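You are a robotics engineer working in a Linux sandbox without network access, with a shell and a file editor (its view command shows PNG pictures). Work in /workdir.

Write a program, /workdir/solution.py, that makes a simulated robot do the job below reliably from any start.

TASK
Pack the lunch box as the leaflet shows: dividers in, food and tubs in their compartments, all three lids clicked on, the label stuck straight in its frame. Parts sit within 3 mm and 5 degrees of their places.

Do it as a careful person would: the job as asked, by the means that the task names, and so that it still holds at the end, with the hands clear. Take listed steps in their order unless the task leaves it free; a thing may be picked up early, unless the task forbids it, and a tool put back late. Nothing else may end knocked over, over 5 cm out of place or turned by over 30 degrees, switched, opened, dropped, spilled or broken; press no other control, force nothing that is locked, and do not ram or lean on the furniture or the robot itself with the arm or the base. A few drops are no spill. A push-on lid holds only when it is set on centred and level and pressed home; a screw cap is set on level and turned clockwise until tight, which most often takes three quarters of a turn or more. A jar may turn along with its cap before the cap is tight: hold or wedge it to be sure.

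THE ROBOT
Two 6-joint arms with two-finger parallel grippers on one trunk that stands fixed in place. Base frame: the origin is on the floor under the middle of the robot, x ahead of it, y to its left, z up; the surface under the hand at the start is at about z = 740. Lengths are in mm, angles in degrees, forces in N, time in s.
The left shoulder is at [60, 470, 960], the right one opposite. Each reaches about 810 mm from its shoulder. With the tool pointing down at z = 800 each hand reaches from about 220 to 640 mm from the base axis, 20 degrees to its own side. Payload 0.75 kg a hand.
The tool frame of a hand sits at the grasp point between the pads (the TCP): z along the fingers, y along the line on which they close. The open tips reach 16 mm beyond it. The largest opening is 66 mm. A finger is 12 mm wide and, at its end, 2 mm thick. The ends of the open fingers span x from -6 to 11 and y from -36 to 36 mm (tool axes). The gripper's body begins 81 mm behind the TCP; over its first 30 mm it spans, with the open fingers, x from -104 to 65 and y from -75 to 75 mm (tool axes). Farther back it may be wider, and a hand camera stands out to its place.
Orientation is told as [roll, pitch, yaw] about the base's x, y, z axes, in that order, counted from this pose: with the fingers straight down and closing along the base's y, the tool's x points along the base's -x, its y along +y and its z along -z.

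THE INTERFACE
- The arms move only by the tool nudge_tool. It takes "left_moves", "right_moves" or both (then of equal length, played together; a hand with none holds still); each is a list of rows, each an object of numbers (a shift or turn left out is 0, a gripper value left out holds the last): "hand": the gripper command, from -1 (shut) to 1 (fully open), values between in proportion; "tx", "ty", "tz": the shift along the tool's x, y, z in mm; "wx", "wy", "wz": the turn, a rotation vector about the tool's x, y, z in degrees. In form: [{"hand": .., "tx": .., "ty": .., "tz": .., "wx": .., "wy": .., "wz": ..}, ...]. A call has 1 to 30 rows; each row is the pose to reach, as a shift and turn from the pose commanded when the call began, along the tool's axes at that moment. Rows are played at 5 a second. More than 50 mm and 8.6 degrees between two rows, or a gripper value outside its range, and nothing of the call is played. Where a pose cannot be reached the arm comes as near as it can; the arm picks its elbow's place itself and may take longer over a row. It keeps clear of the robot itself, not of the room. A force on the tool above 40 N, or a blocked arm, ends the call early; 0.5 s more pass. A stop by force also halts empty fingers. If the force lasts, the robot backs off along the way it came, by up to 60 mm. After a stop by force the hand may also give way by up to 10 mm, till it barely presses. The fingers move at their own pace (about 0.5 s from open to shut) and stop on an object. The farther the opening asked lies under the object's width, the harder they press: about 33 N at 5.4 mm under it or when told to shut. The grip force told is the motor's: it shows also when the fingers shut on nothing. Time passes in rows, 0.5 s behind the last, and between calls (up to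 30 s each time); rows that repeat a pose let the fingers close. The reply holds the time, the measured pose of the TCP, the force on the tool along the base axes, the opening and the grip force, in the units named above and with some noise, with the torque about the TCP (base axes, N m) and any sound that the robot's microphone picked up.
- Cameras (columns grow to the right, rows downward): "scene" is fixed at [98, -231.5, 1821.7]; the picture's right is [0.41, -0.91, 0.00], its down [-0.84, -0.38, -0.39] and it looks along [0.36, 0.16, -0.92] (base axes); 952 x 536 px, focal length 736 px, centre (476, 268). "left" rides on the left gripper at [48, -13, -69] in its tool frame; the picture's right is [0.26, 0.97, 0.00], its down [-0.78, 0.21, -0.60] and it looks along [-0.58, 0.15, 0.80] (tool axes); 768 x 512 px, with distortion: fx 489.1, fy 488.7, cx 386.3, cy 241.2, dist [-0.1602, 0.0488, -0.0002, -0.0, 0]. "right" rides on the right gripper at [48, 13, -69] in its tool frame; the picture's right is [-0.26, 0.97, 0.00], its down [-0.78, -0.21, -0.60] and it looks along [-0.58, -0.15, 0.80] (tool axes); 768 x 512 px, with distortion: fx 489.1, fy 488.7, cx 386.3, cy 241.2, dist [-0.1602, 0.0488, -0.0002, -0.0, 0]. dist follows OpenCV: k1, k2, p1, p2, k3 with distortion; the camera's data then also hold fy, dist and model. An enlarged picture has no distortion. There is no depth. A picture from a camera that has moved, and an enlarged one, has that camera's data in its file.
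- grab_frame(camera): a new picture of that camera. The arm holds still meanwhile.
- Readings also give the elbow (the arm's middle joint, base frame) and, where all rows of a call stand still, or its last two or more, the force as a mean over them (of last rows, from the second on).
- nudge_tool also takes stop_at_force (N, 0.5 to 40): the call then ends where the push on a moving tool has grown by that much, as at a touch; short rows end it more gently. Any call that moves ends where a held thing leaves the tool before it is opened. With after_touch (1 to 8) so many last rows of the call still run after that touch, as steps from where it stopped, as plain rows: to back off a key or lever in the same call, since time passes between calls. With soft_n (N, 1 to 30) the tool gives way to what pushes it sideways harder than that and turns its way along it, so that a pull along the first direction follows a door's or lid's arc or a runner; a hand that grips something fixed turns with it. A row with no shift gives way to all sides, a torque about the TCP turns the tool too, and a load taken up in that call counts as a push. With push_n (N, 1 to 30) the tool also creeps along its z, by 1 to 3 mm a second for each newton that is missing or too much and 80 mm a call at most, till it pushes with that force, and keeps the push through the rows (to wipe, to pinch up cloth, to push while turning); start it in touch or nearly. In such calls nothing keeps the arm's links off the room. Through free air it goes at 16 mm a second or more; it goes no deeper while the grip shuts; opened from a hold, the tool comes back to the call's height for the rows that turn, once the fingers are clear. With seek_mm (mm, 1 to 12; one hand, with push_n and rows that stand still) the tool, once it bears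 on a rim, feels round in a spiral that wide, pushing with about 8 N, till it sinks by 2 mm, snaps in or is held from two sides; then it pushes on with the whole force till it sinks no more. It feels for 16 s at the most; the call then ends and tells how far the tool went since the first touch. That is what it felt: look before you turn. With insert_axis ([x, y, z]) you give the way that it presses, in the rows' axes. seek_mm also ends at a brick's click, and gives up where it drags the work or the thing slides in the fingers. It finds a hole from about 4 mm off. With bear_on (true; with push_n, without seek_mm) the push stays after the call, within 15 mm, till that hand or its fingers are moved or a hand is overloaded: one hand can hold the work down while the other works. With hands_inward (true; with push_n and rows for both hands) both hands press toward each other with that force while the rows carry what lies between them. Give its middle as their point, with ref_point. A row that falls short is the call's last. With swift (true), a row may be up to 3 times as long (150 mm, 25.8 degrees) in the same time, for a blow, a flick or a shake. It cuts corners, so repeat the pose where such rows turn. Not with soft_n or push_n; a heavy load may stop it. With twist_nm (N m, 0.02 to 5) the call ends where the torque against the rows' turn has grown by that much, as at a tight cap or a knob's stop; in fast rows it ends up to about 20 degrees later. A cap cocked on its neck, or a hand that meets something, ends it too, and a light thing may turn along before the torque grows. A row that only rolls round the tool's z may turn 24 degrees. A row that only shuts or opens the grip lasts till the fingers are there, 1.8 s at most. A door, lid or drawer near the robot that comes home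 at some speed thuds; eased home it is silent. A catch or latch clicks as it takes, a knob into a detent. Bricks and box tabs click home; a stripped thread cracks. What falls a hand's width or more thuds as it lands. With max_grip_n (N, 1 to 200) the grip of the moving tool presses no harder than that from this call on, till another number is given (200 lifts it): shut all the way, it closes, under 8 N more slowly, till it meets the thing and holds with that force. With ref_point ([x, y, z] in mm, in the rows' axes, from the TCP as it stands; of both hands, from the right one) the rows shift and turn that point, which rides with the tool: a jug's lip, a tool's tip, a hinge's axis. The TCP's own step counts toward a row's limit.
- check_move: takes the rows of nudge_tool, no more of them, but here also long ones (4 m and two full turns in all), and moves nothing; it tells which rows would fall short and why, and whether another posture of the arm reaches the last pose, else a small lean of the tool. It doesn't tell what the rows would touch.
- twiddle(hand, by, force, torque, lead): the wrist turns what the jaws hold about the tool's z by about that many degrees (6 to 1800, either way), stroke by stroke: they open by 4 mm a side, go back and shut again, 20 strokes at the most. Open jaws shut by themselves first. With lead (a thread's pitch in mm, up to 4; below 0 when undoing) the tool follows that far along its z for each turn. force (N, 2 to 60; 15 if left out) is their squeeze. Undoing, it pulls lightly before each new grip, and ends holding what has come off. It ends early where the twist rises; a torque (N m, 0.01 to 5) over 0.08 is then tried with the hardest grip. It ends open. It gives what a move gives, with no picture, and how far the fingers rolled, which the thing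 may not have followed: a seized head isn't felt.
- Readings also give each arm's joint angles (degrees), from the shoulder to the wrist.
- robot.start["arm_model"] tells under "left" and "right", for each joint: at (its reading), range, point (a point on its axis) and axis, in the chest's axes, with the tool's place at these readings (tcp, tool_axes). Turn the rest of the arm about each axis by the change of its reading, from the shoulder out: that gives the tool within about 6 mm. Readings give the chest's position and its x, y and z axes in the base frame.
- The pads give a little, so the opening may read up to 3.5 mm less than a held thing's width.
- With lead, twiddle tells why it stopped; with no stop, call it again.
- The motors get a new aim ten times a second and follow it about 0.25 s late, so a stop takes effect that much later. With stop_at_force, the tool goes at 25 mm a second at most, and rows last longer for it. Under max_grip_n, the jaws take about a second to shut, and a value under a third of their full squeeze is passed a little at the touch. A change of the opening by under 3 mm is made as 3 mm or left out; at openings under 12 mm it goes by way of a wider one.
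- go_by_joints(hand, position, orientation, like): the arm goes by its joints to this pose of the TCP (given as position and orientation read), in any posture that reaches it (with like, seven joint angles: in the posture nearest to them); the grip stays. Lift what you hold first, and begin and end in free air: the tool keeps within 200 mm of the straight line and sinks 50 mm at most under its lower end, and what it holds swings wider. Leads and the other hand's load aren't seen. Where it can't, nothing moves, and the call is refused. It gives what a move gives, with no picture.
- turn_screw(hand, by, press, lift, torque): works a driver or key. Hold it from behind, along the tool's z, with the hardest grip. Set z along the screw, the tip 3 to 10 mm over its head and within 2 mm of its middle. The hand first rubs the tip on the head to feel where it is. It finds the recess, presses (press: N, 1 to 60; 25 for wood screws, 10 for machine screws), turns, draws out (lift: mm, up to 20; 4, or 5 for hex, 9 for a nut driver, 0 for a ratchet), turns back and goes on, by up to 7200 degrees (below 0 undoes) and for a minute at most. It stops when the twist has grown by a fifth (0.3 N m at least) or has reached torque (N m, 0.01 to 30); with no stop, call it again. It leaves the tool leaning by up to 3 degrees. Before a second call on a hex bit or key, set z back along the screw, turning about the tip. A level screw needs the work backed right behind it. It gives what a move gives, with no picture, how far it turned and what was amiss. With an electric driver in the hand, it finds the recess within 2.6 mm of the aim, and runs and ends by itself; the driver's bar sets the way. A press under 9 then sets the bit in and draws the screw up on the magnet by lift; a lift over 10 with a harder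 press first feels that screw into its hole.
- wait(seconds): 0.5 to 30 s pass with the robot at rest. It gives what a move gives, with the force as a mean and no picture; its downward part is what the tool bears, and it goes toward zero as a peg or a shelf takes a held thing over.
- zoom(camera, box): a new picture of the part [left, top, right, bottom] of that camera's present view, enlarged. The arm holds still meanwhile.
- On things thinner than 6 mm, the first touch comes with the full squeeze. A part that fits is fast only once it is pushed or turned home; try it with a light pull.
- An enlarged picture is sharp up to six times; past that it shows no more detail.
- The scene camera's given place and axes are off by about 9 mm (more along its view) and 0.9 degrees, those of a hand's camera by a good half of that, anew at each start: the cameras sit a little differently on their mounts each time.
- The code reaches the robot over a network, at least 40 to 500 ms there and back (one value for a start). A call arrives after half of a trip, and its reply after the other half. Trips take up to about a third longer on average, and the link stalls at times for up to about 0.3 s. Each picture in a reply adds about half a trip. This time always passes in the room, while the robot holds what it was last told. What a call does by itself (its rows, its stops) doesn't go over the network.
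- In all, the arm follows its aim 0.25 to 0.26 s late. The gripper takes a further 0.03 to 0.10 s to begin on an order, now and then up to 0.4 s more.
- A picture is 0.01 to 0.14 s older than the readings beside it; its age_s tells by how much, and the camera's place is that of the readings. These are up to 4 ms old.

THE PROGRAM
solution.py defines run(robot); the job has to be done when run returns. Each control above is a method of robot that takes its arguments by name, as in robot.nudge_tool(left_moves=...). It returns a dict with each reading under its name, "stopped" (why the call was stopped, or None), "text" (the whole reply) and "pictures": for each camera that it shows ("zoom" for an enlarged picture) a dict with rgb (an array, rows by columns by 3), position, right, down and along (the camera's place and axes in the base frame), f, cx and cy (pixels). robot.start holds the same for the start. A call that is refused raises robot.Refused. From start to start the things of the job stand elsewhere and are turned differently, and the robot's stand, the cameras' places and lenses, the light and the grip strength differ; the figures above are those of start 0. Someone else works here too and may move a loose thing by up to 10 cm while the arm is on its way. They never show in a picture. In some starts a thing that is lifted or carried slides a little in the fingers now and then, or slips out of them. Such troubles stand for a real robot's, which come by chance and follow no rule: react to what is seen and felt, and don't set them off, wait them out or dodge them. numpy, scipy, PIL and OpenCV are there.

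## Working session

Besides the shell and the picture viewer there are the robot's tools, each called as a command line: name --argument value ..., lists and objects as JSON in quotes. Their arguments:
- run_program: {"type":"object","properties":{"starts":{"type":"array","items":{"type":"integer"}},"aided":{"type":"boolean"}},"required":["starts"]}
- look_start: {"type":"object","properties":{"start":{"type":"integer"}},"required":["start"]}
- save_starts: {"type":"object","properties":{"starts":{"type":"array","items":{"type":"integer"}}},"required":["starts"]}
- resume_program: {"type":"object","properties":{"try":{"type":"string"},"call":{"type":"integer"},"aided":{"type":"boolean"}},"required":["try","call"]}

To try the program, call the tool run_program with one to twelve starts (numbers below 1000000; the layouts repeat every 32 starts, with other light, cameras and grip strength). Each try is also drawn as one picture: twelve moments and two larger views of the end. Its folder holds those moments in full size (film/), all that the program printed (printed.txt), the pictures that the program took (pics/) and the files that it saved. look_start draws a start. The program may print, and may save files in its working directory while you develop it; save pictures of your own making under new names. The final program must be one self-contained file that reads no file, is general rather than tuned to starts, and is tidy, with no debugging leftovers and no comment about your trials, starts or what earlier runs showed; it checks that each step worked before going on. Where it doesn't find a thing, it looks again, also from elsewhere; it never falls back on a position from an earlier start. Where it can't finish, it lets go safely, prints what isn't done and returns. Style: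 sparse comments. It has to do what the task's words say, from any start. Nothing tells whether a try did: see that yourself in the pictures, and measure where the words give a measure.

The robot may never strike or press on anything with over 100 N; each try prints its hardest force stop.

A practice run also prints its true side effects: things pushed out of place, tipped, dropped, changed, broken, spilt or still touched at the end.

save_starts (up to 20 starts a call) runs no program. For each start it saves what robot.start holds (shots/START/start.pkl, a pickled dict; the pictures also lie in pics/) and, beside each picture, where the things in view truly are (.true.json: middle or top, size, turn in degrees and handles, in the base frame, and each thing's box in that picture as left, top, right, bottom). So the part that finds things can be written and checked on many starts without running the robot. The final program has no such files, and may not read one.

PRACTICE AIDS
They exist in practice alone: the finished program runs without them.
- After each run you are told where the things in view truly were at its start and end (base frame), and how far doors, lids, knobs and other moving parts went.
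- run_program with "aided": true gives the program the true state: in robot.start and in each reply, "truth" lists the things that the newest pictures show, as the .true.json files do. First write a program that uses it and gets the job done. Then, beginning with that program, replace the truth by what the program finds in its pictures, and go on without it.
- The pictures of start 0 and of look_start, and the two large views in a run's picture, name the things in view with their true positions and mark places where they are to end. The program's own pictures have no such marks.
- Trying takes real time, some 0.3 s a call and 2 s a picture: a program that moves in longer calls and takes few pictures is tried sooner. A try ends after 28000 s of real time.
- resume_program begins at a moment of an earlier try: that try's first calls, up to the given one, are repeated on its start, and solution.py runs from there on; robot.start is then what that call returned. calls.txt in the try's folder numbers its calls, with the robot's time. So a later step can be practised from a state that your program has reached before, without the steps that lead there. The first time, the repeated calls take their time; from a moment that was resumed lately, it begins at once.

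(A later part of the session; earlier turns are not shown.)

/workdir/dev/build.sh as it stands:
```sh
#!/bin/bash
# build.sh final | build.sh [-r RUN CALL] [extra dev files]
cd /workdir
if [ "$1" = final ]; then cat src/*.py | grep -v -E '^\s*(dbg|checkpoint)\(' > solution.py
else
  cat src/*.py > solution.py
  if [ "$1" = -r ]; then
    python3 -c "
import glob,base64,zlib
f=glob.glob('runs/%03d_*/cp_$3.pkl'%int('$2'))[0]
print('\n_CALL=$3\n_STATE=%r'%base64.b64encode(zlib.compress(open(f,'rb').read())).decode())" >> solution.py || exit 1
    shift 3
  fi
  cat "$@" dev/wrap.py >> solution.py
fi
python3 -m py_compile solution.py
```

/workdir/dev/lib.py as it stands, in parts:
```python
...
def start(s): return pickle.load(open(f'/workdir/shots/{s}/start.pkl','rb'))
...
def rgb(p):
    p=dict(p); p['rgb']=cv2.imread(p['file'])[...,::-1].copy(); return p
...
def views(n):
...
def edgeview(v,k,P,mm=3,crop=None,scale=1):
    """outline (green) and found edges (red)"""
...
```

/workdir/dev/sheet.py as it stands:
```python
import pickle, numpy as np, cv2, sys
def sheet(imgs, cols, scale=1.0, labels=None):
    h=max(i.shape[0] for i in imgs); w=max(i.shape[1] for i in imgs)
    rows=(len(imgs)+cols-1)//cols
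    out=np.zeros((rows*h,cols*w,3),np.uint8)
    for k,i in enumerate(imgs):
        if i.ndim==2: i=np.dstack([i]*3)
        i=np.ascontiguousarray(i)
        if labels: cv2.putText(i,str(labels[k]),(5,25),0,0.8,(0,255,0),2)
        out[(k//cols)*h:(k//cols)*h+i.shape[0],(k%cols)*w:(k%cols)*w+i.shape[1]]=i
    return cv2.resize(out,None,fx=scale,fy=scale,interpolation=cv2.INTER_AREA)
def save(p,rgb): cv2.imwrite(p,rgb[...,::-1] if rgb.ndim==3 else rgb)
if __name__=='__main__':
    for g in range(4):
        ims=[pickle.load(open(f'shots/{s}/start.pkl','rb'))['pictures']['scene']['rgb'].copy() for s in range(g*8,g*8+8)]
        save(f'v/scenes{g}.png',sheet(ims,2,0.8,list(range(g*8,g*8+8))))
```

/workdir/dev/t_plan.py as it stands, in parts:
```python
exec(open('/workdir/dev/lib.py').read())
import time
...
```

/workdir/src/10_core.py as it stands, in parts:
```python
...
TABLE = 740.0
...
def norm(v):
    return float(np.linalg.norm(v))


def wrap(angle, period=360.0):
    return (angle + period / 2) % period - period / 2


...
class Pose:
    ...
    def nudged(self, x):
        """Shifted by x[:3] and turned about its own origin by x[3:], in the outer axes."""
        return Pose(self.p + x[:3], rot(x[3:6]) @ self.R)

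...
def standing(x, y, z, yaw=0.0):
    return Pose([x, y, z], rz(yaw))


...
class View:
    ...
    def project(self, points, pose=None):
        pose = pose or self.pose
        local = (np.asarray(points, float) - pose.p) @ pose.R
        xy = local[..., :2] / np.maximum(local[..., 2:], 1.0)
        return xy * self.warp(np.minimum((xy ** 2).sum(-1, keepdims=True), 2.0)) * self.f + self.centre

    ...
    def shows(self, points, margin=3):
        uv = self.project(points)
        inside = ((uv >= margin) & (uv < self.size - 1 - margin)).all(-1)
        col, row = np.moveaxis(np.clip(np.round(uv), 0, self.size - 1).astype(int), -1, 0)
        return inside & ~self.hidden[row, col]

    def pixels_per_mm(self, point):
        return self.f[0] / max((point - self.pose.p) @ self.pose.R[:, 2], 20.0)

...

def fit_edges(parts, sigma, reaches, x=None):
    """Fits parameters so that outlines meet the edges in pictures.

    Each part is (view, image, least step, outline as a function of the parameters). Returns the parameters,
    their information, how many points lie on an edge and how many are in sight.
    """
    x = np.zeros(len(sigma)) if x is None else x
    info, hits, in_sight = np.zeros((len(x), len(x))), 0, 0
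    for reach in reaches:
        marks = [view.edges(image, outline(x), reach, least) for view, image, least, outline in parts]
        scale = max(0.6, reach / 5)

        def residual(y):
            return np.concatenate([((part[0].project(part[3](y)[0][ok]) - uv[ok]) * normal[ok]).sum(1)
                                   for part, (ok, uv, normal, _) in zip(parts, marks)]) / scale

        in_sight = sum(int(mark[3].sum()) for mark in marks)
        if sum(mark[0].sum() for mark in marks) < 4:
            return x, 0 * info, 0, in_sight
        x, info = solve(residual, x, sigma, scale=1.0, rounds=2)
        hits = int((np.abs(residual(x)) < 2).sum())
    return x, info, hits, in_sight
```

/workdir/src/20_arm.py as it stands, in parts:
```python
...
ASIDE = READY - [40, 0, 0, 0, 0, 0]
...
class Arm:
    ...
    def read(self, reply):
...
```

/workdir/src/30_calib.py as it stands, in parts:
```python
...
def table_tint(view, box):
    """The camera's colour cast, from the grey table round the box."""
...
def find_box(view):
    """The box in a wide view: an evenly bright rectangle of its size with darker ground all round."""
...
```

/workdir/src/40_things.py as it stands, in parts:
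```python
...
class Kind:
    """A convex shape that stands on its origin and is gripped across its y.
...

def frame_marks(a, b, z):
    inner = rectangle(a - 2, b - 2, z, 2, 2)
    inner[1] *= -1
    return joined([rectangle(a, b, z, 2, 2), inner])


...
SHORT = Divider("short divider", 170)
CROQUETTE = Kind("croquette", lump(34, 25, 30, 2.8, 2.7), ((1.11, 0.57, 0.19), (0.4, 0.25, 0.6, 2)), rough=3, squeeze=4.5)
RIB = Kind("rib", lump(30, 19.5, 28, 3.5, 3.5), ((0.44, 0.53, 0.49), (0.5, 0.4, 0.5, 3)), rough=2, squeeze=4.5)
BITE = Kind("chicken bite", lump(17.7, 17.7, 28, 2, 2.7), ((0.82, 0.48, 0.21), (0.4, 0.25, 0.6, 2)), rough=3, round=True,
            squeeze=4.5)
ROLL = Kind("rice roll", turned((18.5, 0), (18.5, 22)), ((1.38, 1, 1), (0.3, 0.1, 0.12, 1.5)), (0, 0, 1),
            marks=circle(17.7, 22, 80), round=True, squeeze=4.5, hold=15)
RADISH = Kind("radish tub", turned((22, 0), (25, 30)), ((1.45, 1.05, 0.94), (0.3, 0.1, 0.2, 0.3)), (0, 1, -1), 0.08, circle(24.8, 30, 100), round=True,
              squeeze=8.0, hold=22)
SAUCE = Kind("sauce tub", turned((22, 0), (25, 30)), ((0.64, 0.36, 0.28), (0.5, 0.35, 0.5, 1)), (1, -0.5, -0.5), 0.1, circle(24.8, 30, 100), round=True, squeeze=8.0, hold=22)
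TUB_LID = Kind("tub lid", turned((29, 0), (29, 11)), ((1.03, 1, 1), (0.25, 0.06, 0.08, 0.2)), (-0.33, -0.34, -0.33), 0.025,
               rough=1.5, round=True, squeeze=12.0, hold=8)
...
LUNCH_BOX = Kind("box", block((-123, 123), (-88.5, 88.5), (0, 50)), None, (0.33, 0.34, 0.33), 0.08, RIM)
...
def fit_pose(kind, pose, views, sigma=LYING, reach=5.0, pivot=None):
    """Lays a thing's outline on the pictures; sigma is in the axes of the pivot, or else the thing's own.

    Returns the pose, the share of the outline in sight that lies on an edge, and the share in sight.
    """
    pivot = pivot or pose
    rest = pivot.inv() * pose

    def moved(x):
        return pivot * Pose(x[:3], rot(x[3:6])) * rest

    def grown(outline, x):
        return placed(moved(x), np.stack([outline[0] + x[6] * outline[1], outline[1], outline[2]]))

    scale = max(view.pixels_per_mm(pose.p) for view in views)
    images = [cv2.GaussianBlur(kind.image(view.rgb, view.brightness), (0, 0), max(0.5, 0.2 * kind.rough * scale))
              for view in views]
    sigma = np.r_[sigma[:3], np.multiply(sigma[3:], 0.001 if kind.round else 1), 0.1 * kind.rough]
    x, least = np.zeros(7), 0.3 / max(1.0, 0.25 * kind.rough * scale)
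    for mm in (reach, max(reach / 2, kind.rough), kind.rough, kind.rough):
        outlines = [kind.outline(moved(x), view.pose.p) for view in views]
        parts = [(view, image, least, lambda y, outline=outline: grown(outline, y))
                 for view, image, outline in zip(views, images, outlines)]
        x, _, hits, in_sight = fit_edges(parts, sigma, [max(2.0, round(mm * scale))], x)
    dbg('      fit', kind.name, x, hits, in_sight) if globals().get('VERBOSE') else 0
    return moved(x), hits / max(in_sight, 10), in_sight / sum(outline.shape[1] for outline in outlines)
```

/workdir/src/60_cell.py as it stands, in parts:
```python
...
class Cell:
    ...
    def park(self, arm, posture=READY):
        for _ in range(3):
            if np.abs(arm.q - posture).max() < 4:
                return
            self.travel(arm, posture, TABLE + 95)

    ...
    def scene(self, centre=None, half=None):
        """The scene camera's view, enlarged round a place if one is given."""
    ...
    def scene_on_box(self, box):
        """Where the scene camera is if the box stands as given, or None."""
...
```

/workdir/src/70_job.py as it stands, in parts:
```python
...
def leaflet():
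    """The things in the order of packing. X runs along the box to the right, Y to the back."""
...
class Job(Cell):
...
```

```bash
cd /workdir; grep -v -E 'divider' runs/019_start2/dev.txt | cut -c1-200 | head -90
```

```text
== checkpoint 138 t 0
[139]       sight croquette [295.32 262.91 740.  ] 96.4 score 0.74 fit 0.69 vis 1.00 like 0.83 [([296.0, 263.0, 759.0], -84.0, 0)]
[140]       sight croquette [294.83 261.56 744.  ] 96.7 score 0.71 fit 0.73 vis 1.00 like 0.77 [([296.0, 263.0, 759.0], -84.0, 0)]
[140]       sight rib [332.67 179.58 744.  ] 96.7 score 0.70 fit 0.77 vis 1.00 like 0.79 [([332.0, 178.0, 758.0], -85.0, 0)]
[140]       sight chicken bite [244.07 274.62 744.  ] 0.0 score 0.65 fit 0.84 vis 1.00 like 0.71 [([245.0, 276.0, 758.0], -85.0, 0)]
[140]       sight chicken bite [250.22 208.3  744.  ] -0.0 score 0.66 fit 0.84 vis 1.00 like 0.73 [([251.0, 209.0, 758.0], -85.0, 0)]
[141] croquette left relay cost 5.3 lean 6 [324.  -6. 740.] [ 39.34  21.31 125.21   6.92  37.74 -49.62] [ 59.4   55.63  57.37   5.42  70.02 -32.61]
[143]       sight croquette [296.95 263.27 744.  ] 97.1 score 0.80 fit 0.70 vis 1.00 like 0.90 [([296.0, 263.0, 759.0], -84.0, 0)]
[143]    spot [2.12 1.71 0.34]
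[146]       lower [ 1.22  1.37 -0.85  0.02  0.05 -0.32] [ 1.  -1.2  2.9]
[149]    grip [-0.58  2.07 -1.25  0.51  0.21 -0.22] width 43.0 force 3.1
[151]       lower [-0.1   1.66 -1.49  0.57  0.02  0.02] [-4.1  7.1  3.5]
[152]    release [0.2  0.27 1.81 0.37 0.02 0.02] [-3.   4.3 -1.4]
== checkpoint 156 t 380.4
[157]       sight croquette [323.26  -6.24 740.  ] -87.8 score 0.73 fit 0.72 vis 1.00 like 0.84 [([323.0, -7.0, 755.0], -90.0, 0)]
[157]       sight rice roll [264.46  77.6  744.  ] 0.0 score 0.72 fit 1.00 vis 1.00 like 0.68 [([264.0, 77.0, 755.0], -85.0, 0)]
[157]       sight rice roll [340.1  84.5 744. ] 0.0 score 0.65 fit 1.00 vis 1.00 like 0.57 [([340.0, 83.0, 755.0], -85.0, 0)]
[157] croquette right boxed cost 8.7 lean 0 [393.04 -93.78 743.  ] [ 59.67  50.38  66.47   1.42  64.88 -29.52] [ 47.81  44.27  78.03   1.42  59.43 -43.34]
[159]       sight croquette [323.15  -5.42 740.  ] -93.7 score 0.74 fit 0.58 vis 1.00 like 0.94 [([323.0, -7.0, 755.0], -90.0, 0)]
[159]    spot [-0.11  0.82 -5.97]
[161]       lower [-0.3   0.15 -0.8  -0.    0.04 -0.02] [-1.8 -3.4  2.7]
[163]    grip [ 0.08  0.87 -1.08  0.08 -0.07  0.08] width 43.0 force 4.1
[165]       sight box [ 356.1  -176.66  740.  ] -85.9 score 0.51 fit 0.98 vis 0.33 like 1.00 [([353.0, -178.0, 765.0], -86.0, 0)]
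[166]    in hand [-0.86 -0.41  1.24  0.08  1.72 -1.18] fit 0.64 vis 0.76 [391.79 -94.02 796.67] 95.2 1.9 [([390.0, -95.0, 813.0], -83.0, 1)]
[168]       lower [ 0.65 -0.41  0.27  0.24 -0.   -0.07] [1.3 0.7 2.8]
[169]       lower [ 0.11 -0.9   0.13  0.05  0.21 -0.15] [ 0.8 -1.3  2.3]
[170]       lower [ 0.43  0.45  1.25  0.17  0.02 -0.11] [1.2 0.5 2.1]
[171]       lower [ 0.27  0.38 -0.43  0.18  0.04 -0.08] [0.9 0.8 1.4]
[171]    release [ 0.27  0.38  1.07  0.18  0.04 -0.08] [0.9 0.8 1.4]
[175]       sight box [ 356.24 -176.56  740.  ] -85.9 score 0.90 fit 1.00 vis 1.00 like 1.00 [([354.0, -178.0, 765.0], -86.0, 0)]
[175]       sight croquette [392.19 -96.33 743.  ] 93.2 score 0.75 fit 0.64 vis 0.87 like 0.92 [([392.0, -96.0, 759.0], -84.0, 0)]
[175]    lies croquette True [ 2.56 -1.39] -0.9 ('true', array([0.9, 0.8, 1.1]), 2, 0)
== checkpoint 175 t 419.0
[176] croquette right boxed cost 16.6 lean 0 [393.4  -93.68 743.  ] [ 47.69  43.86  78.86   1.42  59.02 -42.47] [ 47.79  44.33  77.93   1.42  59.49 -43.29]
[178]       sight croquette [393.16 -97.05 743.  ] 92.6 score 0.39 fit 0.52 vis 0.72 like 0.67 [([392.0, -96.0, 759.0], -84.0, 0)]
[178]    spot [ 0.97 -0.72 -0.6 ]
[182]       lower [ 1.69  0.83  0.76  0.09 -0.16  0.08] [-0.3  0.7  3.2]
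[186]    grip [ 1.2  -0.2   0.58 -0.5  -0.46  0.49] width 42.8 force 3.6
[188]       sight box [ 357.04 -176.12  740.  ] -86.2 score 0.50 fit 1.00 vis 0.33 like 1.00 [([354.0, -178.0, 765.0], -87.0, 0)]
[189]    in hand [-3.99 -0.23  0.23  0.13  1.36 -0.46] fit 0.68 vis 0.73 [394.56 -89.33 798.43] 94.4 1.6 [([393.0, -90.0, 815.0], -84.0, 1)]
[191]       lower [-1.47 -3.32 -0.52 -0.28  0.29 -0.28] [-3.  -2.3  1.2]
[192]       lower [ 0.08  0.99  0.    0.24 -0.18  0.08] [-3.5 -4.1  0.9]
[193]       lower [-0.08  0.92  0.51  0.06 -0.07  0.11] [-1.2  0.   1.4]
[194]    release [-0.27  0.61  1.8  -0.05  0.03  0.11] [1.1 2.1 0.6]
[198]       sight box [ 356.94 -176.15  740.  ] -86.1 score 0.90 fit 1.00 vis 1.00 like 1.00 [([354.0, -178.0, 765.0], -87.0, 0)]
[198]       sight croquette [390.78 -94.63 743.  ] 85.6 score 0.76 fit 0.53 vis 0.94 like 0.92 [([392.0, -95.0, 759.0], -85.0, 0)]
[198]    lies croquette True [ 0.95 -3.73] -8.2 ('true', array([-0.2,  0.5,  1.1]), 1, 0)
== checkpoint 198 t 470.9
[199] croquette right boxed cost 27.4 lean 0 [394.44 -93.43 743.  ] [ 47.9   43.96  78.66   1.42  59.12 -34.71] [ 47.72  44.48  77.62   1.42  59.64 -43.12]
[201]       sight croquette [392.78 -96.77 743.  ] 91.2 score 0.33 fit 0.52 vis 0.70 like 0.55 [([392.0, -95.0, 759.0], -85.0, 0)]
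[201]    spot [ 2.   -2.13  5.52]
[207]       lower [ 0.69  0.14  0.36  0.04 -0.15  0.11] [-1.  -1.   7.8]
[209]    grip [ 0.68  0.25  0.08  0.14 -0.25  0.12] width 43.0 force 3.3
[211]       sight box [ 356.8  -174.97  740.  ] -86.6 score 0.49 fit 0.98 vis 0.33 like 1.00 [([354.0, -176.0, 765.0], -87.0, 0)]
[212]    in hand [-3.38 -0.31  0.3   0.13  2.05 -1.57] fit 0.70 vis 0.74 [395.34 -92.07 797.74] 95.5 2.6 [([394.0, -93.0, 814.0], -83.0, 1)]
[214]       lower [ 0.59 -0.83  0.01  0.09 -0.29 -0.1 ] [0.6 0.  1.3]
[215]       lower [-0.09 -0.12 -0.89  0.    0.03 -0.06] [-2.3 -1.8  1.2]
[216]       lower [-0.45 -0.49  0.65 -0.08  0.04 -0.03] [1.2 0.6 2.4]
[216]    release [-0.45 -0.49  2.15 -0.08  0.04 -0.03] [1.2 0.6 2.4]
[220]       sight box [ 356.69 -175.04  740.  ] -86.6 score 0.90 fit 0.99 vis 1.00 like 1.00 [([354.0, -176.0, 765.0], -87.0, 0)]
[220]       sight croquette [390.46 -93.74 743.  ] 83.4 score 0.75 fit 0.61 vis 1.00 like 0.91 [([393.0, -95.0, 759.0], -85.0, 0)]
[220]    lies croquette True [ 0.85 -4.47] -10.0 ('true', array([1.5, 0.7, 1.1]), 2, 0)
== checkpoint 220 t 519.6
[221] croquette right boxed cost 29.3 lean 0 [394.87 -92.63 743.  ] [ 47.99  44.05  78.48   1.42  59.21 -32.37] [ 47.74  44.64  77.31   1.42  59.79 -42.63]
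[223]       sight croquette [393.21 -97.1  743.  ] 90.6 score 0.36 fit 0.58 vis 0.70 like 0.48 [([393.0, -95.0, 759.0], -85.0, 0)]
[223]    spot [ 2.75 -3.36  7.25]
[226]       lower [ 1.56 -0.12  1.06 -0.04 -0.14 -0.06] [-1.1 -0.3  6. ]
[230]    grip [ 1.37 -0.43  1.24 -0.14 -0.04  0.03] width 42.8 force 7.6
[232]       sight box [ 357.24 -173.77  740.  ] -87.0 score 0.50 fit 1.00 vis 0.33 like 1.00 [([355.0, -176.0, 764.0], -87.0, 0)]
[233]    in hand [-4.59 -0.12  1.11  0.07  0.94 -1.19] fit 0.73 vis 0.73 [394.28 -90.59 798.26] 94.8 1.6 [([393.0, -92.0, 816.0], -83.0, 1)]
[237]       lower [ 0.02  1.37 -0.62 -0.13 -0.1   0.26] [ 1.3 -0.1  2. ]
[238]       lower [-0.66  0.78 -0.8   0.2  -0.08 -0.18] [0.  0.6 1.2]
[239]       lower [-0.41  0.31  0.37  0.01  0.04 -0.15] [-0.4 -0.6  2.2]
[239]    release [-0.41  0.31  1.87  0.01  0.04 -0.15] [-0.4 -0.6  2.2]
[243]       sight box [ 357.11 -173.79  740.  ] -86.9 score 0.90 fit 1.00 vis 1.00 like 1.00 [([355.0, -176.0, 764.0], -87.0, 0)]
[243]       sight croquette [393.19 -93.89 743.  ] 102.7 score 0.75 fit 0.54 vis 0.89 like 0.94 [([393.0, -95.0, 759.0], -84.0, 0)]
[243]    lies croquette True [ 2.14 -2.72] 9.7 ('true', array([2.2, 0.2, 1.1]), 3, 0)
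== checkpoint 243 t 567.2
[244] croquette right boxed cost 26.0 lean 10 [395.79 -91.62 743.  ] [ 44.31  41.14  84.92  12.64  50.82 -62.41] [ 44.69  40.98  85.24  11.47  49.16 -51.76]
[246]       sight croquette [394.51 -96.33 743.  ] 92.7 score 0.44 fit 0.67 vis 0.64 like 0.75 [([393.0, -95.0, 759.0], -84.0, 0)]
[246]    spot [  1.32  -2.44 -10.  ]
[249]       lower [-0.21 -0.04 -0.02 -0.24  0.23  0.01] [-2.4 -2.2  6.2]
[251]    grip [-0.02  0.16  0.18 -0.24  0.23 -0.09] width 42.6 force 3.9
[253]       sight box [ 357.42 -173.56  740.  ] -86.9 score 0.54 fit 1.00 vis 0.37 like 1.00 [([355.0, -175.0, 765.0], -87.0, 0)]
[254]    in hand [-3.13 -0.22  0.75  0.08  1.03 -0.55] fit 0.79 vis 0.75 [394.25 -89.95 797.83] 93.5 1.4 [([392.0, -91.0, 814.0], -84.0, 0)]
[256]       lower [ 0.18 -0.42 -0.53 -0.15  0.11 -0.11] [-0.6 -0.8  2. ]
[257]       lower [ 0.08  0.61  0.63 -0.04 -0.08 -0.1 ] [0.2 1.2 2. ]
[258]       lower [-0.8   1.27 -0.9   0.15  0.12  0.17] [-0.2  2.   1.7]
[261]    release [-0.37 -0.74  0.59  0.06  0.22 -0.11] [ 1.9  1.3 -2.1]
[265]       sight box [ 357.27 -173.61  740.  ] -86.9 score 0.89 fit 1.00 vis 1.00 like 1.00 [([355.0, -175.0, 765.0], -87.0, 0)]
```

```bash
cd /workdir; cat > dev/ev.py <<'E'
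exec(open('/workdir/dev/lib.py').read())
# ev.py run KIND word calls... : outline at the true pose (plus offset) and found edges
V=views(sys.argv[1]); k=globals()[sys.argv[2]]; ims=[]
for c in map(int,sys.argv[4:]):
    v=V[c]; t=[t for t in v.truth if sys.argv[3] in t['name']]
    t=min(t,key=lambda t:norm(v.project(np.array(t['centre']))-v.size/2))
    P=standing(t['centre'][0]+1.5,t['centre'][1]+1,t['centre'][2]-k.height/2,t['yaw'])
    ims.append(edgeview(v,k,P,3,crop=420))
save('v/a.png',sheet(ims,3,1,sys.argv[4:]))
E
python3 dev/ev.py 19 CROQUETTE croq 157 159 175 178 198 220 243 166 143
```

```text
(no output)
```

View /workdir/v/a.png

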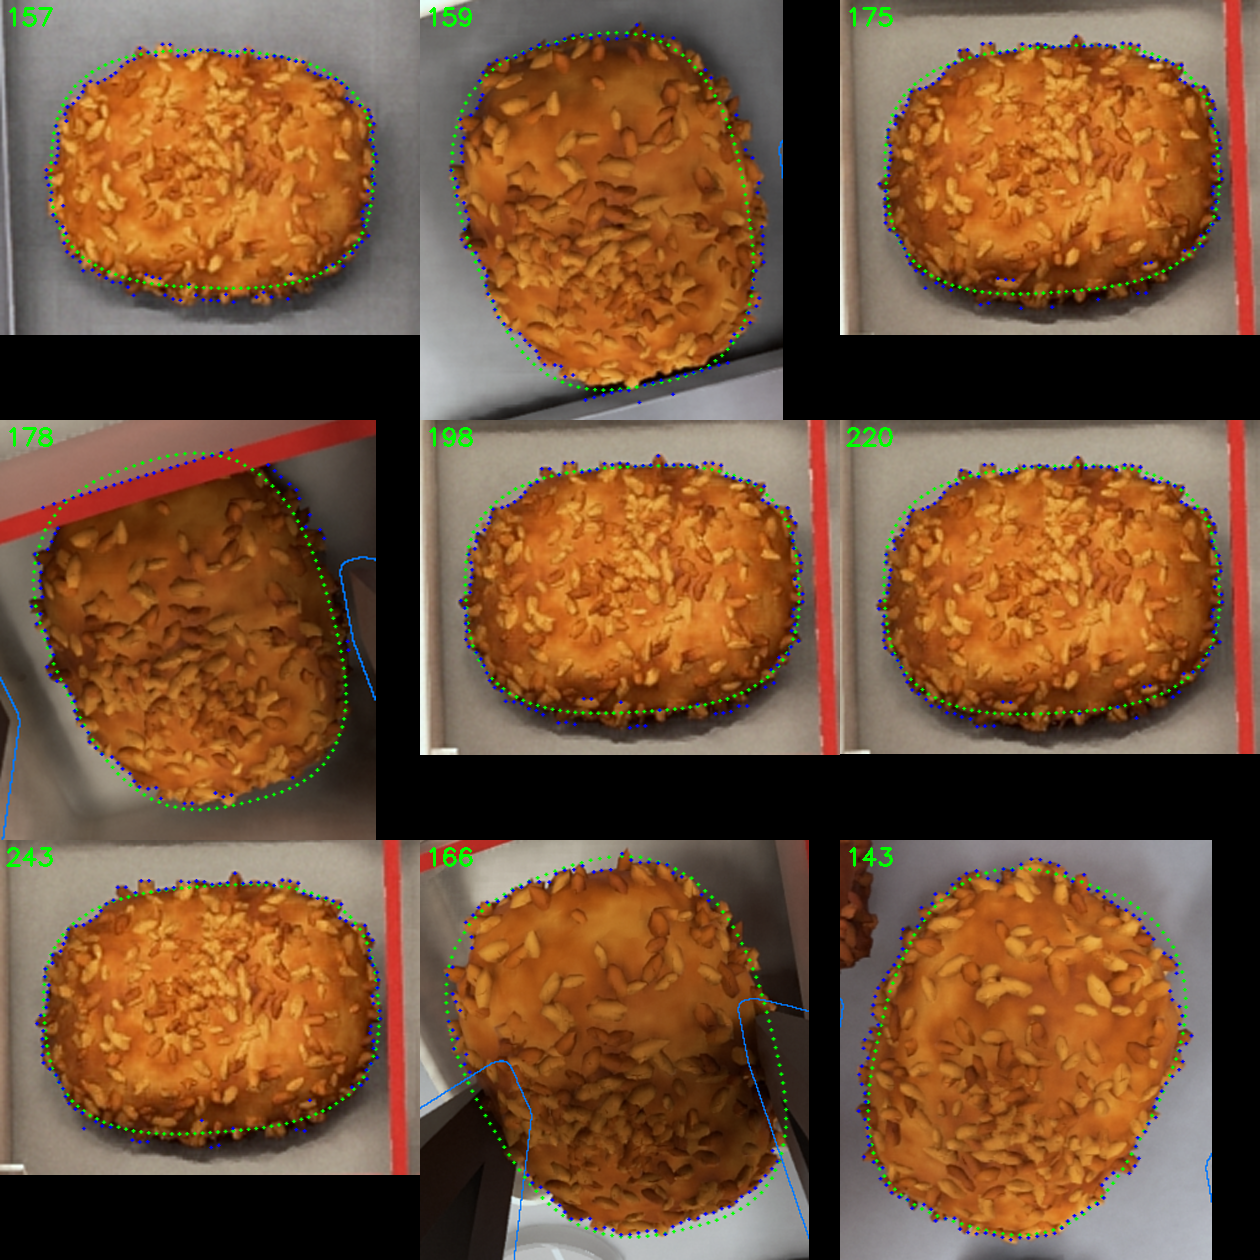

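```bash
cd /workdir; cat > dev/x_zoom.py <<'E'


def run(robot):
    c = Job(robot, leaflet())
    for a in c.arms: c.park(a, ASIDE)
    box = find_box(c.scene()); c.scene_white = table_tint(c.wide, box)
    T = robot.start['truth']; b = [t for t in T if 'cream' in t['name']][0]
    c.scene_pose = c.scene_on_box(standing(*b['centre'][:2], TABLE, b['yaw']))
    c.scene(np.mean([t['centre'] for t in T if 'bite' in t['name'] or 'rib' in t['name'] or 'roll' in t['name']], 0), (130, 170))
E
dev/build.sh dev/x_zoom.py
```

```text
(no output)
```

run_program --starts '[0,5,13]' --aided true

```text
start 0: the program ran to its end; ended at 13 s after 5 calls; force stops 0; side effects: none; picture: runs/020_start0/film.png
truly, at the start (base frame, mm): cream lunch box middle [429.0, -148.0, 765.0], turned -93.0 degrees; long divider middle [673.0, -144.0, 766.0], turned -76.0 degrees; short divider middle [605.0, -161.0, 766.0], turned -76.0 degrees; short divider middle [639.0, -153.0, 766.0], turned -76.0 degrees; small croquette middle [427.0, 293.0, 759.0], turned -94.0 degrees; glazed rib middle [419.0, 194.0, 758.0], turned -94.0 degrees; rice roll slice middle [412.0, 99.0, 755.0], turned -94.0 degrees; rice roll slice middle [336.0, 105.0, 755.0], turned -94.0 degrees; chicken bite middle [350.0, 304.0, 758.0], turned -94.0 degrees; chicken bite middle [345.0, 237.0, 758.0], turned -94.0 degrees; chicken bite middle [339.0, 170.0, 758.0], turned -94.0 degrees; radish tub middle [718.0, 197.0, 755.0], turned 111.0 degrees; sauce tub middle [574.0, 187.0, 755.0], turned 140.0 degrees; lunch box label middle [577.0, -442.0, 815.0], turned -83.0 degrees; round tub lid middle [609.0, 66.0, 745.0], turned 114.0 degrees; round tub lid middle [578.0, 283.0, 745.0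], turned -166.0 degrees
truly, at the end (base frame, mm): cream lunch box middle [429.0, -148.0, 765.0], turned -93.0 degrees; long divider middle [673.0, -144.0, 766.0], turned -76.0 degrees; short divider middle [605.0, -161.0, 766.0], turned -76.0 degrees; short divider middle [639.0, -153.0, 766.0], turned -76.0 degrees; small croquette middle [427.0, 293.0, 759.0], turned -94.0 degrees; glazed rib middle [419.0, 194.0, 758.0], turned -94.0 degrees; rice roll slice middle [412.0, 99.0, 755.0], turned -94.0 degrees; rice roll slice middle [336.0, 105.0, 755.0], turned -94.0 degrees; chicken bite middle [350.0, 304.0, 758.0], turned -94.0 degrees; chicken bite middle [345.0, 237.0, 758.0], turned -94.0 degrees; chicken bite middle [339.0, 170.0, 758.0], turned -94.0 degrees; radish tub middle [718.0, 197.0, 755.0], turned 111.0 degrees; sauce tub middle [574.0, 187.0, 755.0], turned 140.0 degrees; lunch box label middle [577.0, -442.0, 815.0], turned -83.0 degrees; round tub lid middle [609.0, 66.0, 745.0], turned 114.0 degrees; round tub lid middle [578.0, 283.0, 745.0], turned -166.0 degrees

start 5: the program ran to its end; ended at 13 s after 5 calls; force stops 0; side effects: none; picture: runs/020_start5/film.png
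truly, at the start (base frame, mm): cream lunch box middle [299.0, -238.0, 765.0], turned -85.0 degrees; long divider middle [514.0, -206.0, 766.0], turned -102.0 degrees; short divider middle [446.0, -192.0, 766.0], turned -102.0 degrees; short divider middle [480.0, -199.0, 766.0], turned -102.0 degrees; small croquette middle [339.0, 209.0, 759.0], turned -84.0 degrees; glazed rib middle [349.0, 109.0, 758.0], turned -84.0 degrees; rice roll slice middle [358.0, 14.0, 755.0], turned -84.0 degrees; rice roll slice middle [282.0, 7.0, 755.0], turned -84.0 degrees; chicken bite middle [261.0, 205.0, 758.0], turned -84.0 degrees; chicken bite middle [267.0, 139.0, 758.0], turned -84.0 degrees; chicken bite middle [274.0, 72.0, 758.0], turned -84.0 degrees; radish tub middle [622.0, 123.0, 755.0], turned 12.0 degrees; sauce tub middle [474.0, 216.0, 755.0], turned -62.0 degrees; lunch box label middle [508.0, -510.0, 815.0], turned -89.0 degrees; round tub lid middle [488.0, 2.0, 745.0], turned -18.0 degrees; round tub lid middle [518.0, 116.0, 745.0], turned -173.0 degrees
truly, at the end (base frame, mm): cream lunch box middle [299.0, -238.0, 765.0], turned -85.0 degrees; long divider middle [514.0, -206.0, 766.0], turned -102.0 degrees; short divider middle [446.0, -192.0, 766.0], turned -102.0 degrees; short divider middle [480.0, -199.0, 766.0], turned -102.0 degrees; small croquette middle [339.0, 209.0, 759.0], turned -84.0 degrees; glazed rib middle [349.0, 109.0, 758.0], turned -84.0 degrees; rice roll slice middle [358.0, 14.0, 755.0], turned -84.0 degrees; rice roll slice middle [282.0, 7.0, 755.0], turned -84.0 degrees; chicken bite middle [261.0, 205.0, 758.0], turned -84.0 degrees; chicken bite middle [267.0, 139.0, 758.0], turned -84.0 degrees; chicken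 bite middle [274.0, 72.0, 758.0], turned -84.0 degrees; radish tub middle [622.0, 123.0, 755.0], turned 12.0 degrees; sauce tub middle [474.0, 216.0, 755.0], turned -62.0 degrees; lunch box label middle [508.0, -510.0, 815.0], turned -89.0 degrees; round tub lid middle [488.0, 2.0, 745.0], turned -18.0 degrees; round tub lid middle [518.0, 116.0, 745.0], turned -173.0 degrees

start 13: the program ran to its end; ended at 13 s after 5 calls; force stops 0; side effects: none; picture: runs/020_start13/film.png
truly, at the start (base frame, mm): cream lunch box middle [301.0, -120.0, 765.0], turned -101.0 degrees; long divider middle [571.0, -221.0, 766.0], turned -101.0 degrees; short divider middle [502.0, -207.0, 766.0], turned -101.0 degrees; short divider middle [536.0, -214.0, 766.0], turned -101.0 degrees; small croquette middle [306.0, 319.0, 759.0], turned -83.0 degrees; glazed rib middle [318.0, 220.0, 758.0], turned -83.0 degrees; rice roll slice middle [329.0, 126.0, 755.0], turned -83.0 degrees; rice roll slice middle [254.0, 117.0, 755.0], turned -83.0 degrees; chicken bite middle [228.0, 314.0, 758.0], turned -83.0 degrees; chicken bite middle [236.0, 248.0, 758.0], turned -83.0 degrees; chicken bite middle [244.0, 181.0, 758.0], turned -83.0 degrees; radish tub middle [540.0, 58.0, 755.0], turned -78.0 degrees; sauce tub middle [656.0, 165.0, 755.0], turned 135.0 degrees; lunch box label middle [529.0, -416.0, 815.0], turned -112.0 degrees; round tub lid middle [443.0, 373.0, 745.0], turned 81.0 degrees; round tub lid middle [494.0, 222.0, 745.0], turned -2.0 degrees
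truly, at the end (base frame, mm): cream lunch box middle [301.0, -120.0, 765.0], turned -101.0 degrees; long divider middle [571.0, -221.0, 766.0], turned -101.0 degrees; short divider middle [502.0, -207.0, 766.0], turned -101.0 degrees; short divider middle [536.0, -214.0, 766.0], turned -101.0 degrees; small croquette middle [306.0, 319.0, 759.0], turned -83.0 degrees; glazed rib middle [318.0, 220.0, 758.0], turned -83.0 degrees; rice roll slice middle [329.0, 126.0, 755.0], turned -83.0 degrees; rice roll slice middle [254.0, 117.0, 755.0], turned -83.0 degrees; chicken bite middle [228.0, 314.0, 758.0], turned -83.0 degrees; chicken bite middle [236.0, 248.0, 758.0], turned -83.0 degrees; chicken bite middle [244.0, 181.0, 758.0], turned -83.0 degrees; radish tub middle [540.0, 58.0, 755.0], turned -78.0 degrees; sauce tub middle [656.0, 165.0, 755.0], turned 135.0 degrees; lunch box label middle [529.0, -416.0, 815.0], turned -112.0 degrees; round tub lid middle [443.0, 373.0, 745.0], turned 81.0 degrees; round tub lid middle [494.0, 222.0, 745.0], turned -2.0 degrees
```

```bash
cd /workdir; grep -h real runs/020_*/dev.txt; python3 - <<'E'
exec(open('/workdir/dev/lib.py').read())
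ims=[]
for n,c in (('020_start0',5),('020_start5',5),('020_start13',5),('014',60)):
    v=views(n)[c]; T=v.truth
    for w,k in (('croq',CROQUETTE),('rib',RIB),('bite',BITE),('roll',ROLL)):
        for t in [t for t in T if w in t['name']][:3 if w=='bite' else 1]:
            P=standing(*t['centre'][:2],744,t['yaw'])
            g=np.stack(np.broadcast_arrays(np.linspace(-42,42,210)[None],np.linspace(42,-42,210)[:,None],15),-1)
            im=cv2.remap(v.rgb,v.project(P(g)).astype(np.float32),None,cv2.INTER_CUBIC)
            ims.append(np.clip(im,0,255).astype(np.uint8))
save('v/a.png',sheet(ims,6))
E
```

```text
real 10 s, cpu 1 s, sim 10.9
real 10 s, cpu 1 s, sim 11.7
real 10 s, cpu 1 s, sim 11.3
```

View /workdir/v/a.png

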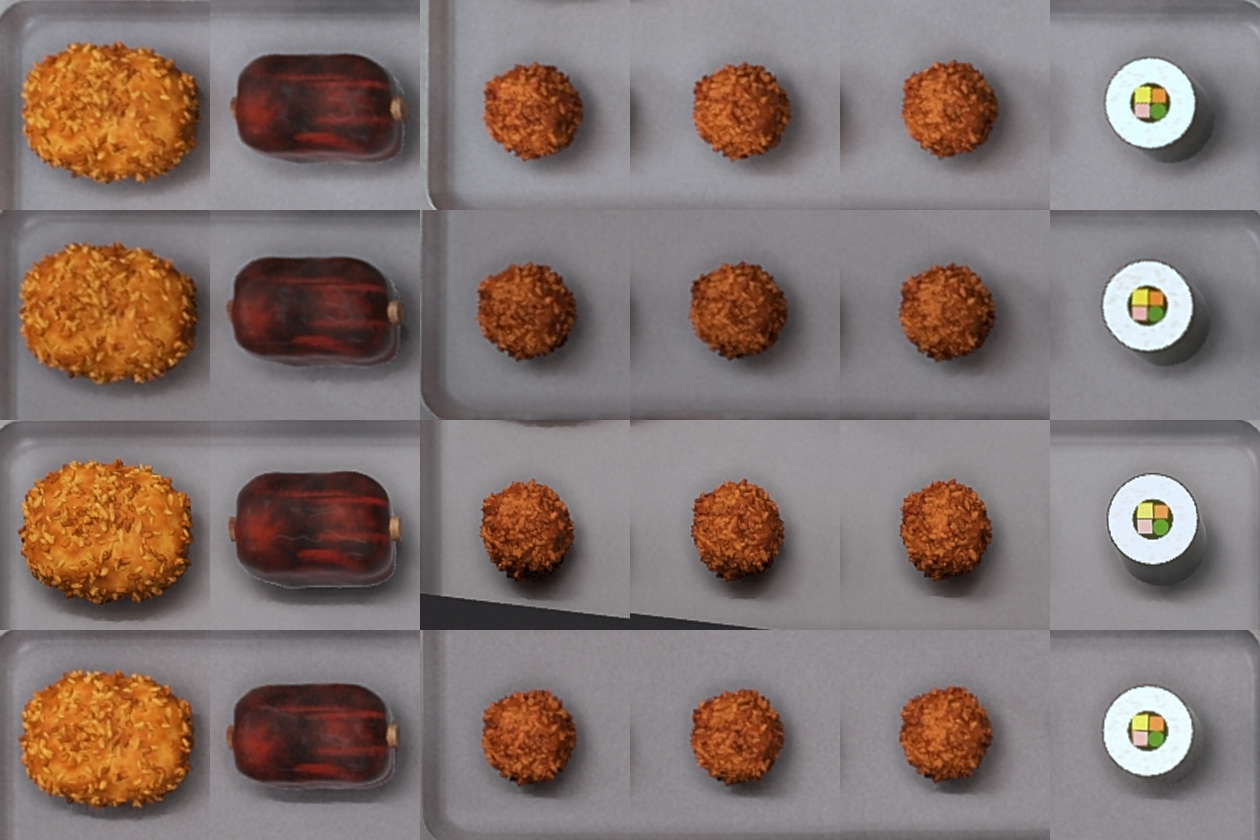

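```bash
cd /workdir; python3 - <<'E'
p='/workdir/src/10_core.py'; s=open(p).read()
s=s.replace("def fit_edges(parts, sigma, reaches, x=None):","def fit_edges(parts, sigma, reaches, x=None, slack=0.6):").replace("scale = max(0.6, reach / 5)","scale = max(slack, reach / 5)")
open(p,'w').write(s)
p='/workdir/src/40_things.py'; s=open(p).read()
s=s.replace("[max(2.0, round(mm * scale))], x)","[max(2.0, round(mm * scale))], x, max(0.6, 0.6 * (kind.rough - 1) * scale))")
s=s.replace('''def frame_marks''','''class Crumbed(Kind):
    """Known by how vivid it is, which its shadow doesn't change."""

    def image(self, rgb, brightness):
        return (rgb[..., 0] - rgb[..., 2]) / (rgb[..., 0] + rgb[..., 2] + np.float32(0.1 * brightness)) / 0.25


def frame_marks''')
s=s.replace('CROQUETTE = Kind(','CROQUETTE = Crumbed(').replace('BITE = Kind(','BITE = Crumbed(')
open(p,'w').write(s)
E
cat > dev/t_fit.py <<'E'
exec(open('/workdir/dev/lib.py').read())
W={'croq':CROQUETTE,'rib':RIB,'bite':BITE,'roll':ROLL,'radish':RADISH,'sauce':SAUCE,'round tub':TUB_LID}
def pose_of(t,k,off=(0,0)): return standing(t['centre'][0]+off[0],t['centre'][1]+off[1],t['foot_top_z'][0],t['yaw'])
def offset(v):
    """local frame offset from rolls or box"""
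    o=[]
    for t in v.truth:
        k=ROLL if 'roll' in t['name'] else LUNCH_BOX if 'cream' in t['name'] else None
        if k and t['foot_top_z'][0]<746:
            P=pose_of(t,k); 
            if not v.shows(P(k.marks[0])).mean()>0.5: continue
            Q,f,vis=fit_pose(k,P,[v],reach=7)
            if f>0.85: o.append((P.p[:2],(Q.p-P.p)[:2]))
    return o
def cases(word,runs):
    out=[]
    for n,calls in runs:
        V=views(n)
        for c in calls or list(V):
            v=V[c]
            ts=[t for t in v.truth if word in t['name'] and t['foot_top_z'][0]<746 and v.shows(pose_of(t,None)(W[word].hull)).mean()>0.6]
            if not ts or v.pixels_per_mm(np.array(ts[0]['centre']))<1.2: continue
            o=offset(v) if 'zoom' in v.name else []
            for t in ts:
                off=min(o,key=lambda e:norm(e[0]-t['centre'][:2]))[1] if o else None
                out.append((n,c,v,t,off))
    return out
def test(word,C,show=True):
    k=W[word]; E=[]
    for n,c,v,t,off in C:
        P=pose_of(t,k,(0,0) if off is None else off)
        Q,f,vis=fit_pose(k,P.nudged(np.array([1.5,-1,0,0,0,5])),[v],reach=4)
        e=np.r_[(Q.p-P.p)@P.R[:,:2],wrap(Q.yaw-P.yaw,180)*(not k.round)]
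        if show: print(n,c,v.name[:5],'off',off,'err',e,'fit %.2f vis %.2f'%(f,vis))
        E.append(np.r_[e,off is not None])
    E=np.array(E); s=E[:,3]>0
    print(word,'scene mean',E[s,:3].mean(0),'sd',E[s,:3].std(0),'hand yaw',E[~s,2])
if __name__=='__main__':
    R=[('020_start0',[5]),('020_start5',[5]),('020_start13',[5]),('014',[60]),('019',[140,143,157,159,175,178,198,220,243,246,265])]
    for w in sys.argv[1:]: test(w,cases(w,R))
E
python3 dev/t_fit.py croq rib bite
```

```text
020_start0 5 zooms off [-1.25 -0.47] err [ 2.08 -1.92  0.3 ] fit 0.99 vis 1.00
020_start5 5 zooms off [1.56 0.83] err [ 2.42 -1.03 -0.13] fit 0.99 vis 1.00
020_start13 5 zooms off [-0.48 -0.21] err [ 0.66 -2.45  0.88] fit 0.99 vis 1.00
014 60 zooms off [0.22 1.59] err [ 2.66 -2.36  0.79] fit 0.99 vis 1.00
019 140 zooms off [0.1  1.52] err [ 2.85 -1.72  1.19] fit 0.94 vis 1.00
019 143 leftl off None err [-0.02  0.88  1.4 ] fit 0.96 vis 1.00
019 157 zooms off [0.1  1.49] err [ 0.75 -0.15  0.62] fit 0.98 vis 1.00
019 159 right off None err [-0.81  0.11 -1.09] fit 0.99 vis 1.00
019 175 zooms off None err [-0.61  0.47  0.47] fit 0.98 vis 1.00
019 178 right off None err [ 0.56  0.78 -1.53] fit 0.79 vis 1.00
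019 198 zooms off None err [-0.37  0.55  1.04] fit 0.97 vis 1.00
019 220 zooms off None err [-0.57  0.08  1.14] fit 0.97 vis 1.00
019 243 zooms off None err [-0.82  0.96  0.5 ] fit 0.98 vis 1.00
019 246 right off None err [ 1.16  1.34 -2.48] fit 0.77 vis 0.92
019 265 zooms off None err [-0.38  0.34  0.8 ] fit 0.98 vis 1.00
croq scene mean [ 1.9  -1.61  0.61] sd [0.88 0.8  0.43] hand yaw [ 1.4  -1.09  0.47 -1.53  1.04  1.14  0.5  -2.48  0.8 ]
020_start0 5 zooms off [-1.25 -0.47] err [-0.24  0.47  2.91] fit 0.78 vis 1.00
020_start5 5 zooms off [1.56 0.83] err [-0.85  0.46  2.59] fit 0.81 vis 1.00
020_start13 5 zooms off [-0.48 -0.21] err [-0.69  0.64  1.53] fit 0.66 vis 1.00
014 60 zooms off [0.22 1.59] err [-0.15  0.18  1.49] fit 0.84 vis 1.00
019 140 zooms off [0.1  1.52] err [-0.04  0.35  1.53] fit 0.85 vis 1.00
019 143 leftl off None err [1.49 3.83 0.6 ] fit 0.52 vis 1.00
019 157 zooms off [0.1  1.49] err [-0.08  0.3   1.56] fit 0.84 vis 1.00
019 159 right off None err [ 3.25  0.62 -6.65] fit 0.57 vis 0.64
019 246 right off None err [-2.69 -1.27 -0.9 ] fit 0.84 vis 1.00
rib scene mean [-0.34  0.4   1.93] sd [0.32 0.14 0.59] hand yaw [ 0.6  -6.65 -0.9 ]
020_start0 5 zooms off [-1.09 -0.72] err [ 1.86 -1.17  0.  ] fit 1.00 vis 1.00
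020_start0 5 zooms off [-1.09 -0.72] err [ 1.25 -1.19  0.  ] fit 1.00 vis 1.00
020_start0 5 zooms off [-1.09 -0.72] err [ 0.62 -0.32  0.  ] fit 1.00 vis 1.00
020_start5 5 zooms off [1.76 0.49] err [ 0.49 -0.11  0.  ] fit 1.00 vis 1.00
020_start5 5 zooms off [1.76 0.49] err [1.21 0.22 0.  ] fit 1.00 vis 1.00
020_start5 5 zooms off [1.76 0.49] err [ 0.68 -0.47  0.  ] fit 1.00 vis 1.00
020_start13 5 zooms off [-1.12 -0.46] err [ 0.12 -0.6   0.  ] fit 0.98 vis 1.00
020_start13 5 zooms off [-1.12 -0.46] err [ 0.39 -0.62  0.  ] fit 1.00 vis 1.00
020_start13 5 zooms off [-1.12 -0.46] err [-0.32 -0.42  0.  ] fit 1.00 vis 1.00
014 60 zooms off [0.58 0.68] err [ 1.8  -1.49  0.  ] fit 1.00 vis 1.00
014 60 zooms off [0.58 0.68] err [ 1.17 -1.37  0.  ] fit 1.00 vis 1.00
014 60 zooms off [0.58 0.68] err [ 0.61 -0.27  0.  ] fit 1.00 vis 1.00
019 140 zooms off [0.46 0.62] err [ 1.76 -1.47  0.  ] fit 0.99 vis 1.00
019 140 zooms off [0.46 0.62] err [ 1.15 -1.31  0.  ] fit 1.00 vis 1.00
019 140 zooms off [0.46 0.62] err [ 0.6  -0.17  0.  ] fit 1.00 vis 1.00
019 143 leftl off None err [0.09 1.23 0.  ] fit 1.06 vis 0.60
019 157 zooms off [0.45 0.6 ] err [ 1.18 -1.29  0.  ] fit 1.00 vis 1.00
019 157 zooms off [0.45 0.6 ] err [ 0.64 -0.15  0.  ] fit 1.00 vis 1.00
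019 246 right off None err [ 3.44 -1.7   0.  ] fit 0.78 vis 0.62
bite scene mean [ 0.9  -0.72  0.  ] sd [0.58 0.55 0.  ] hand yaw [0. 0.]
```

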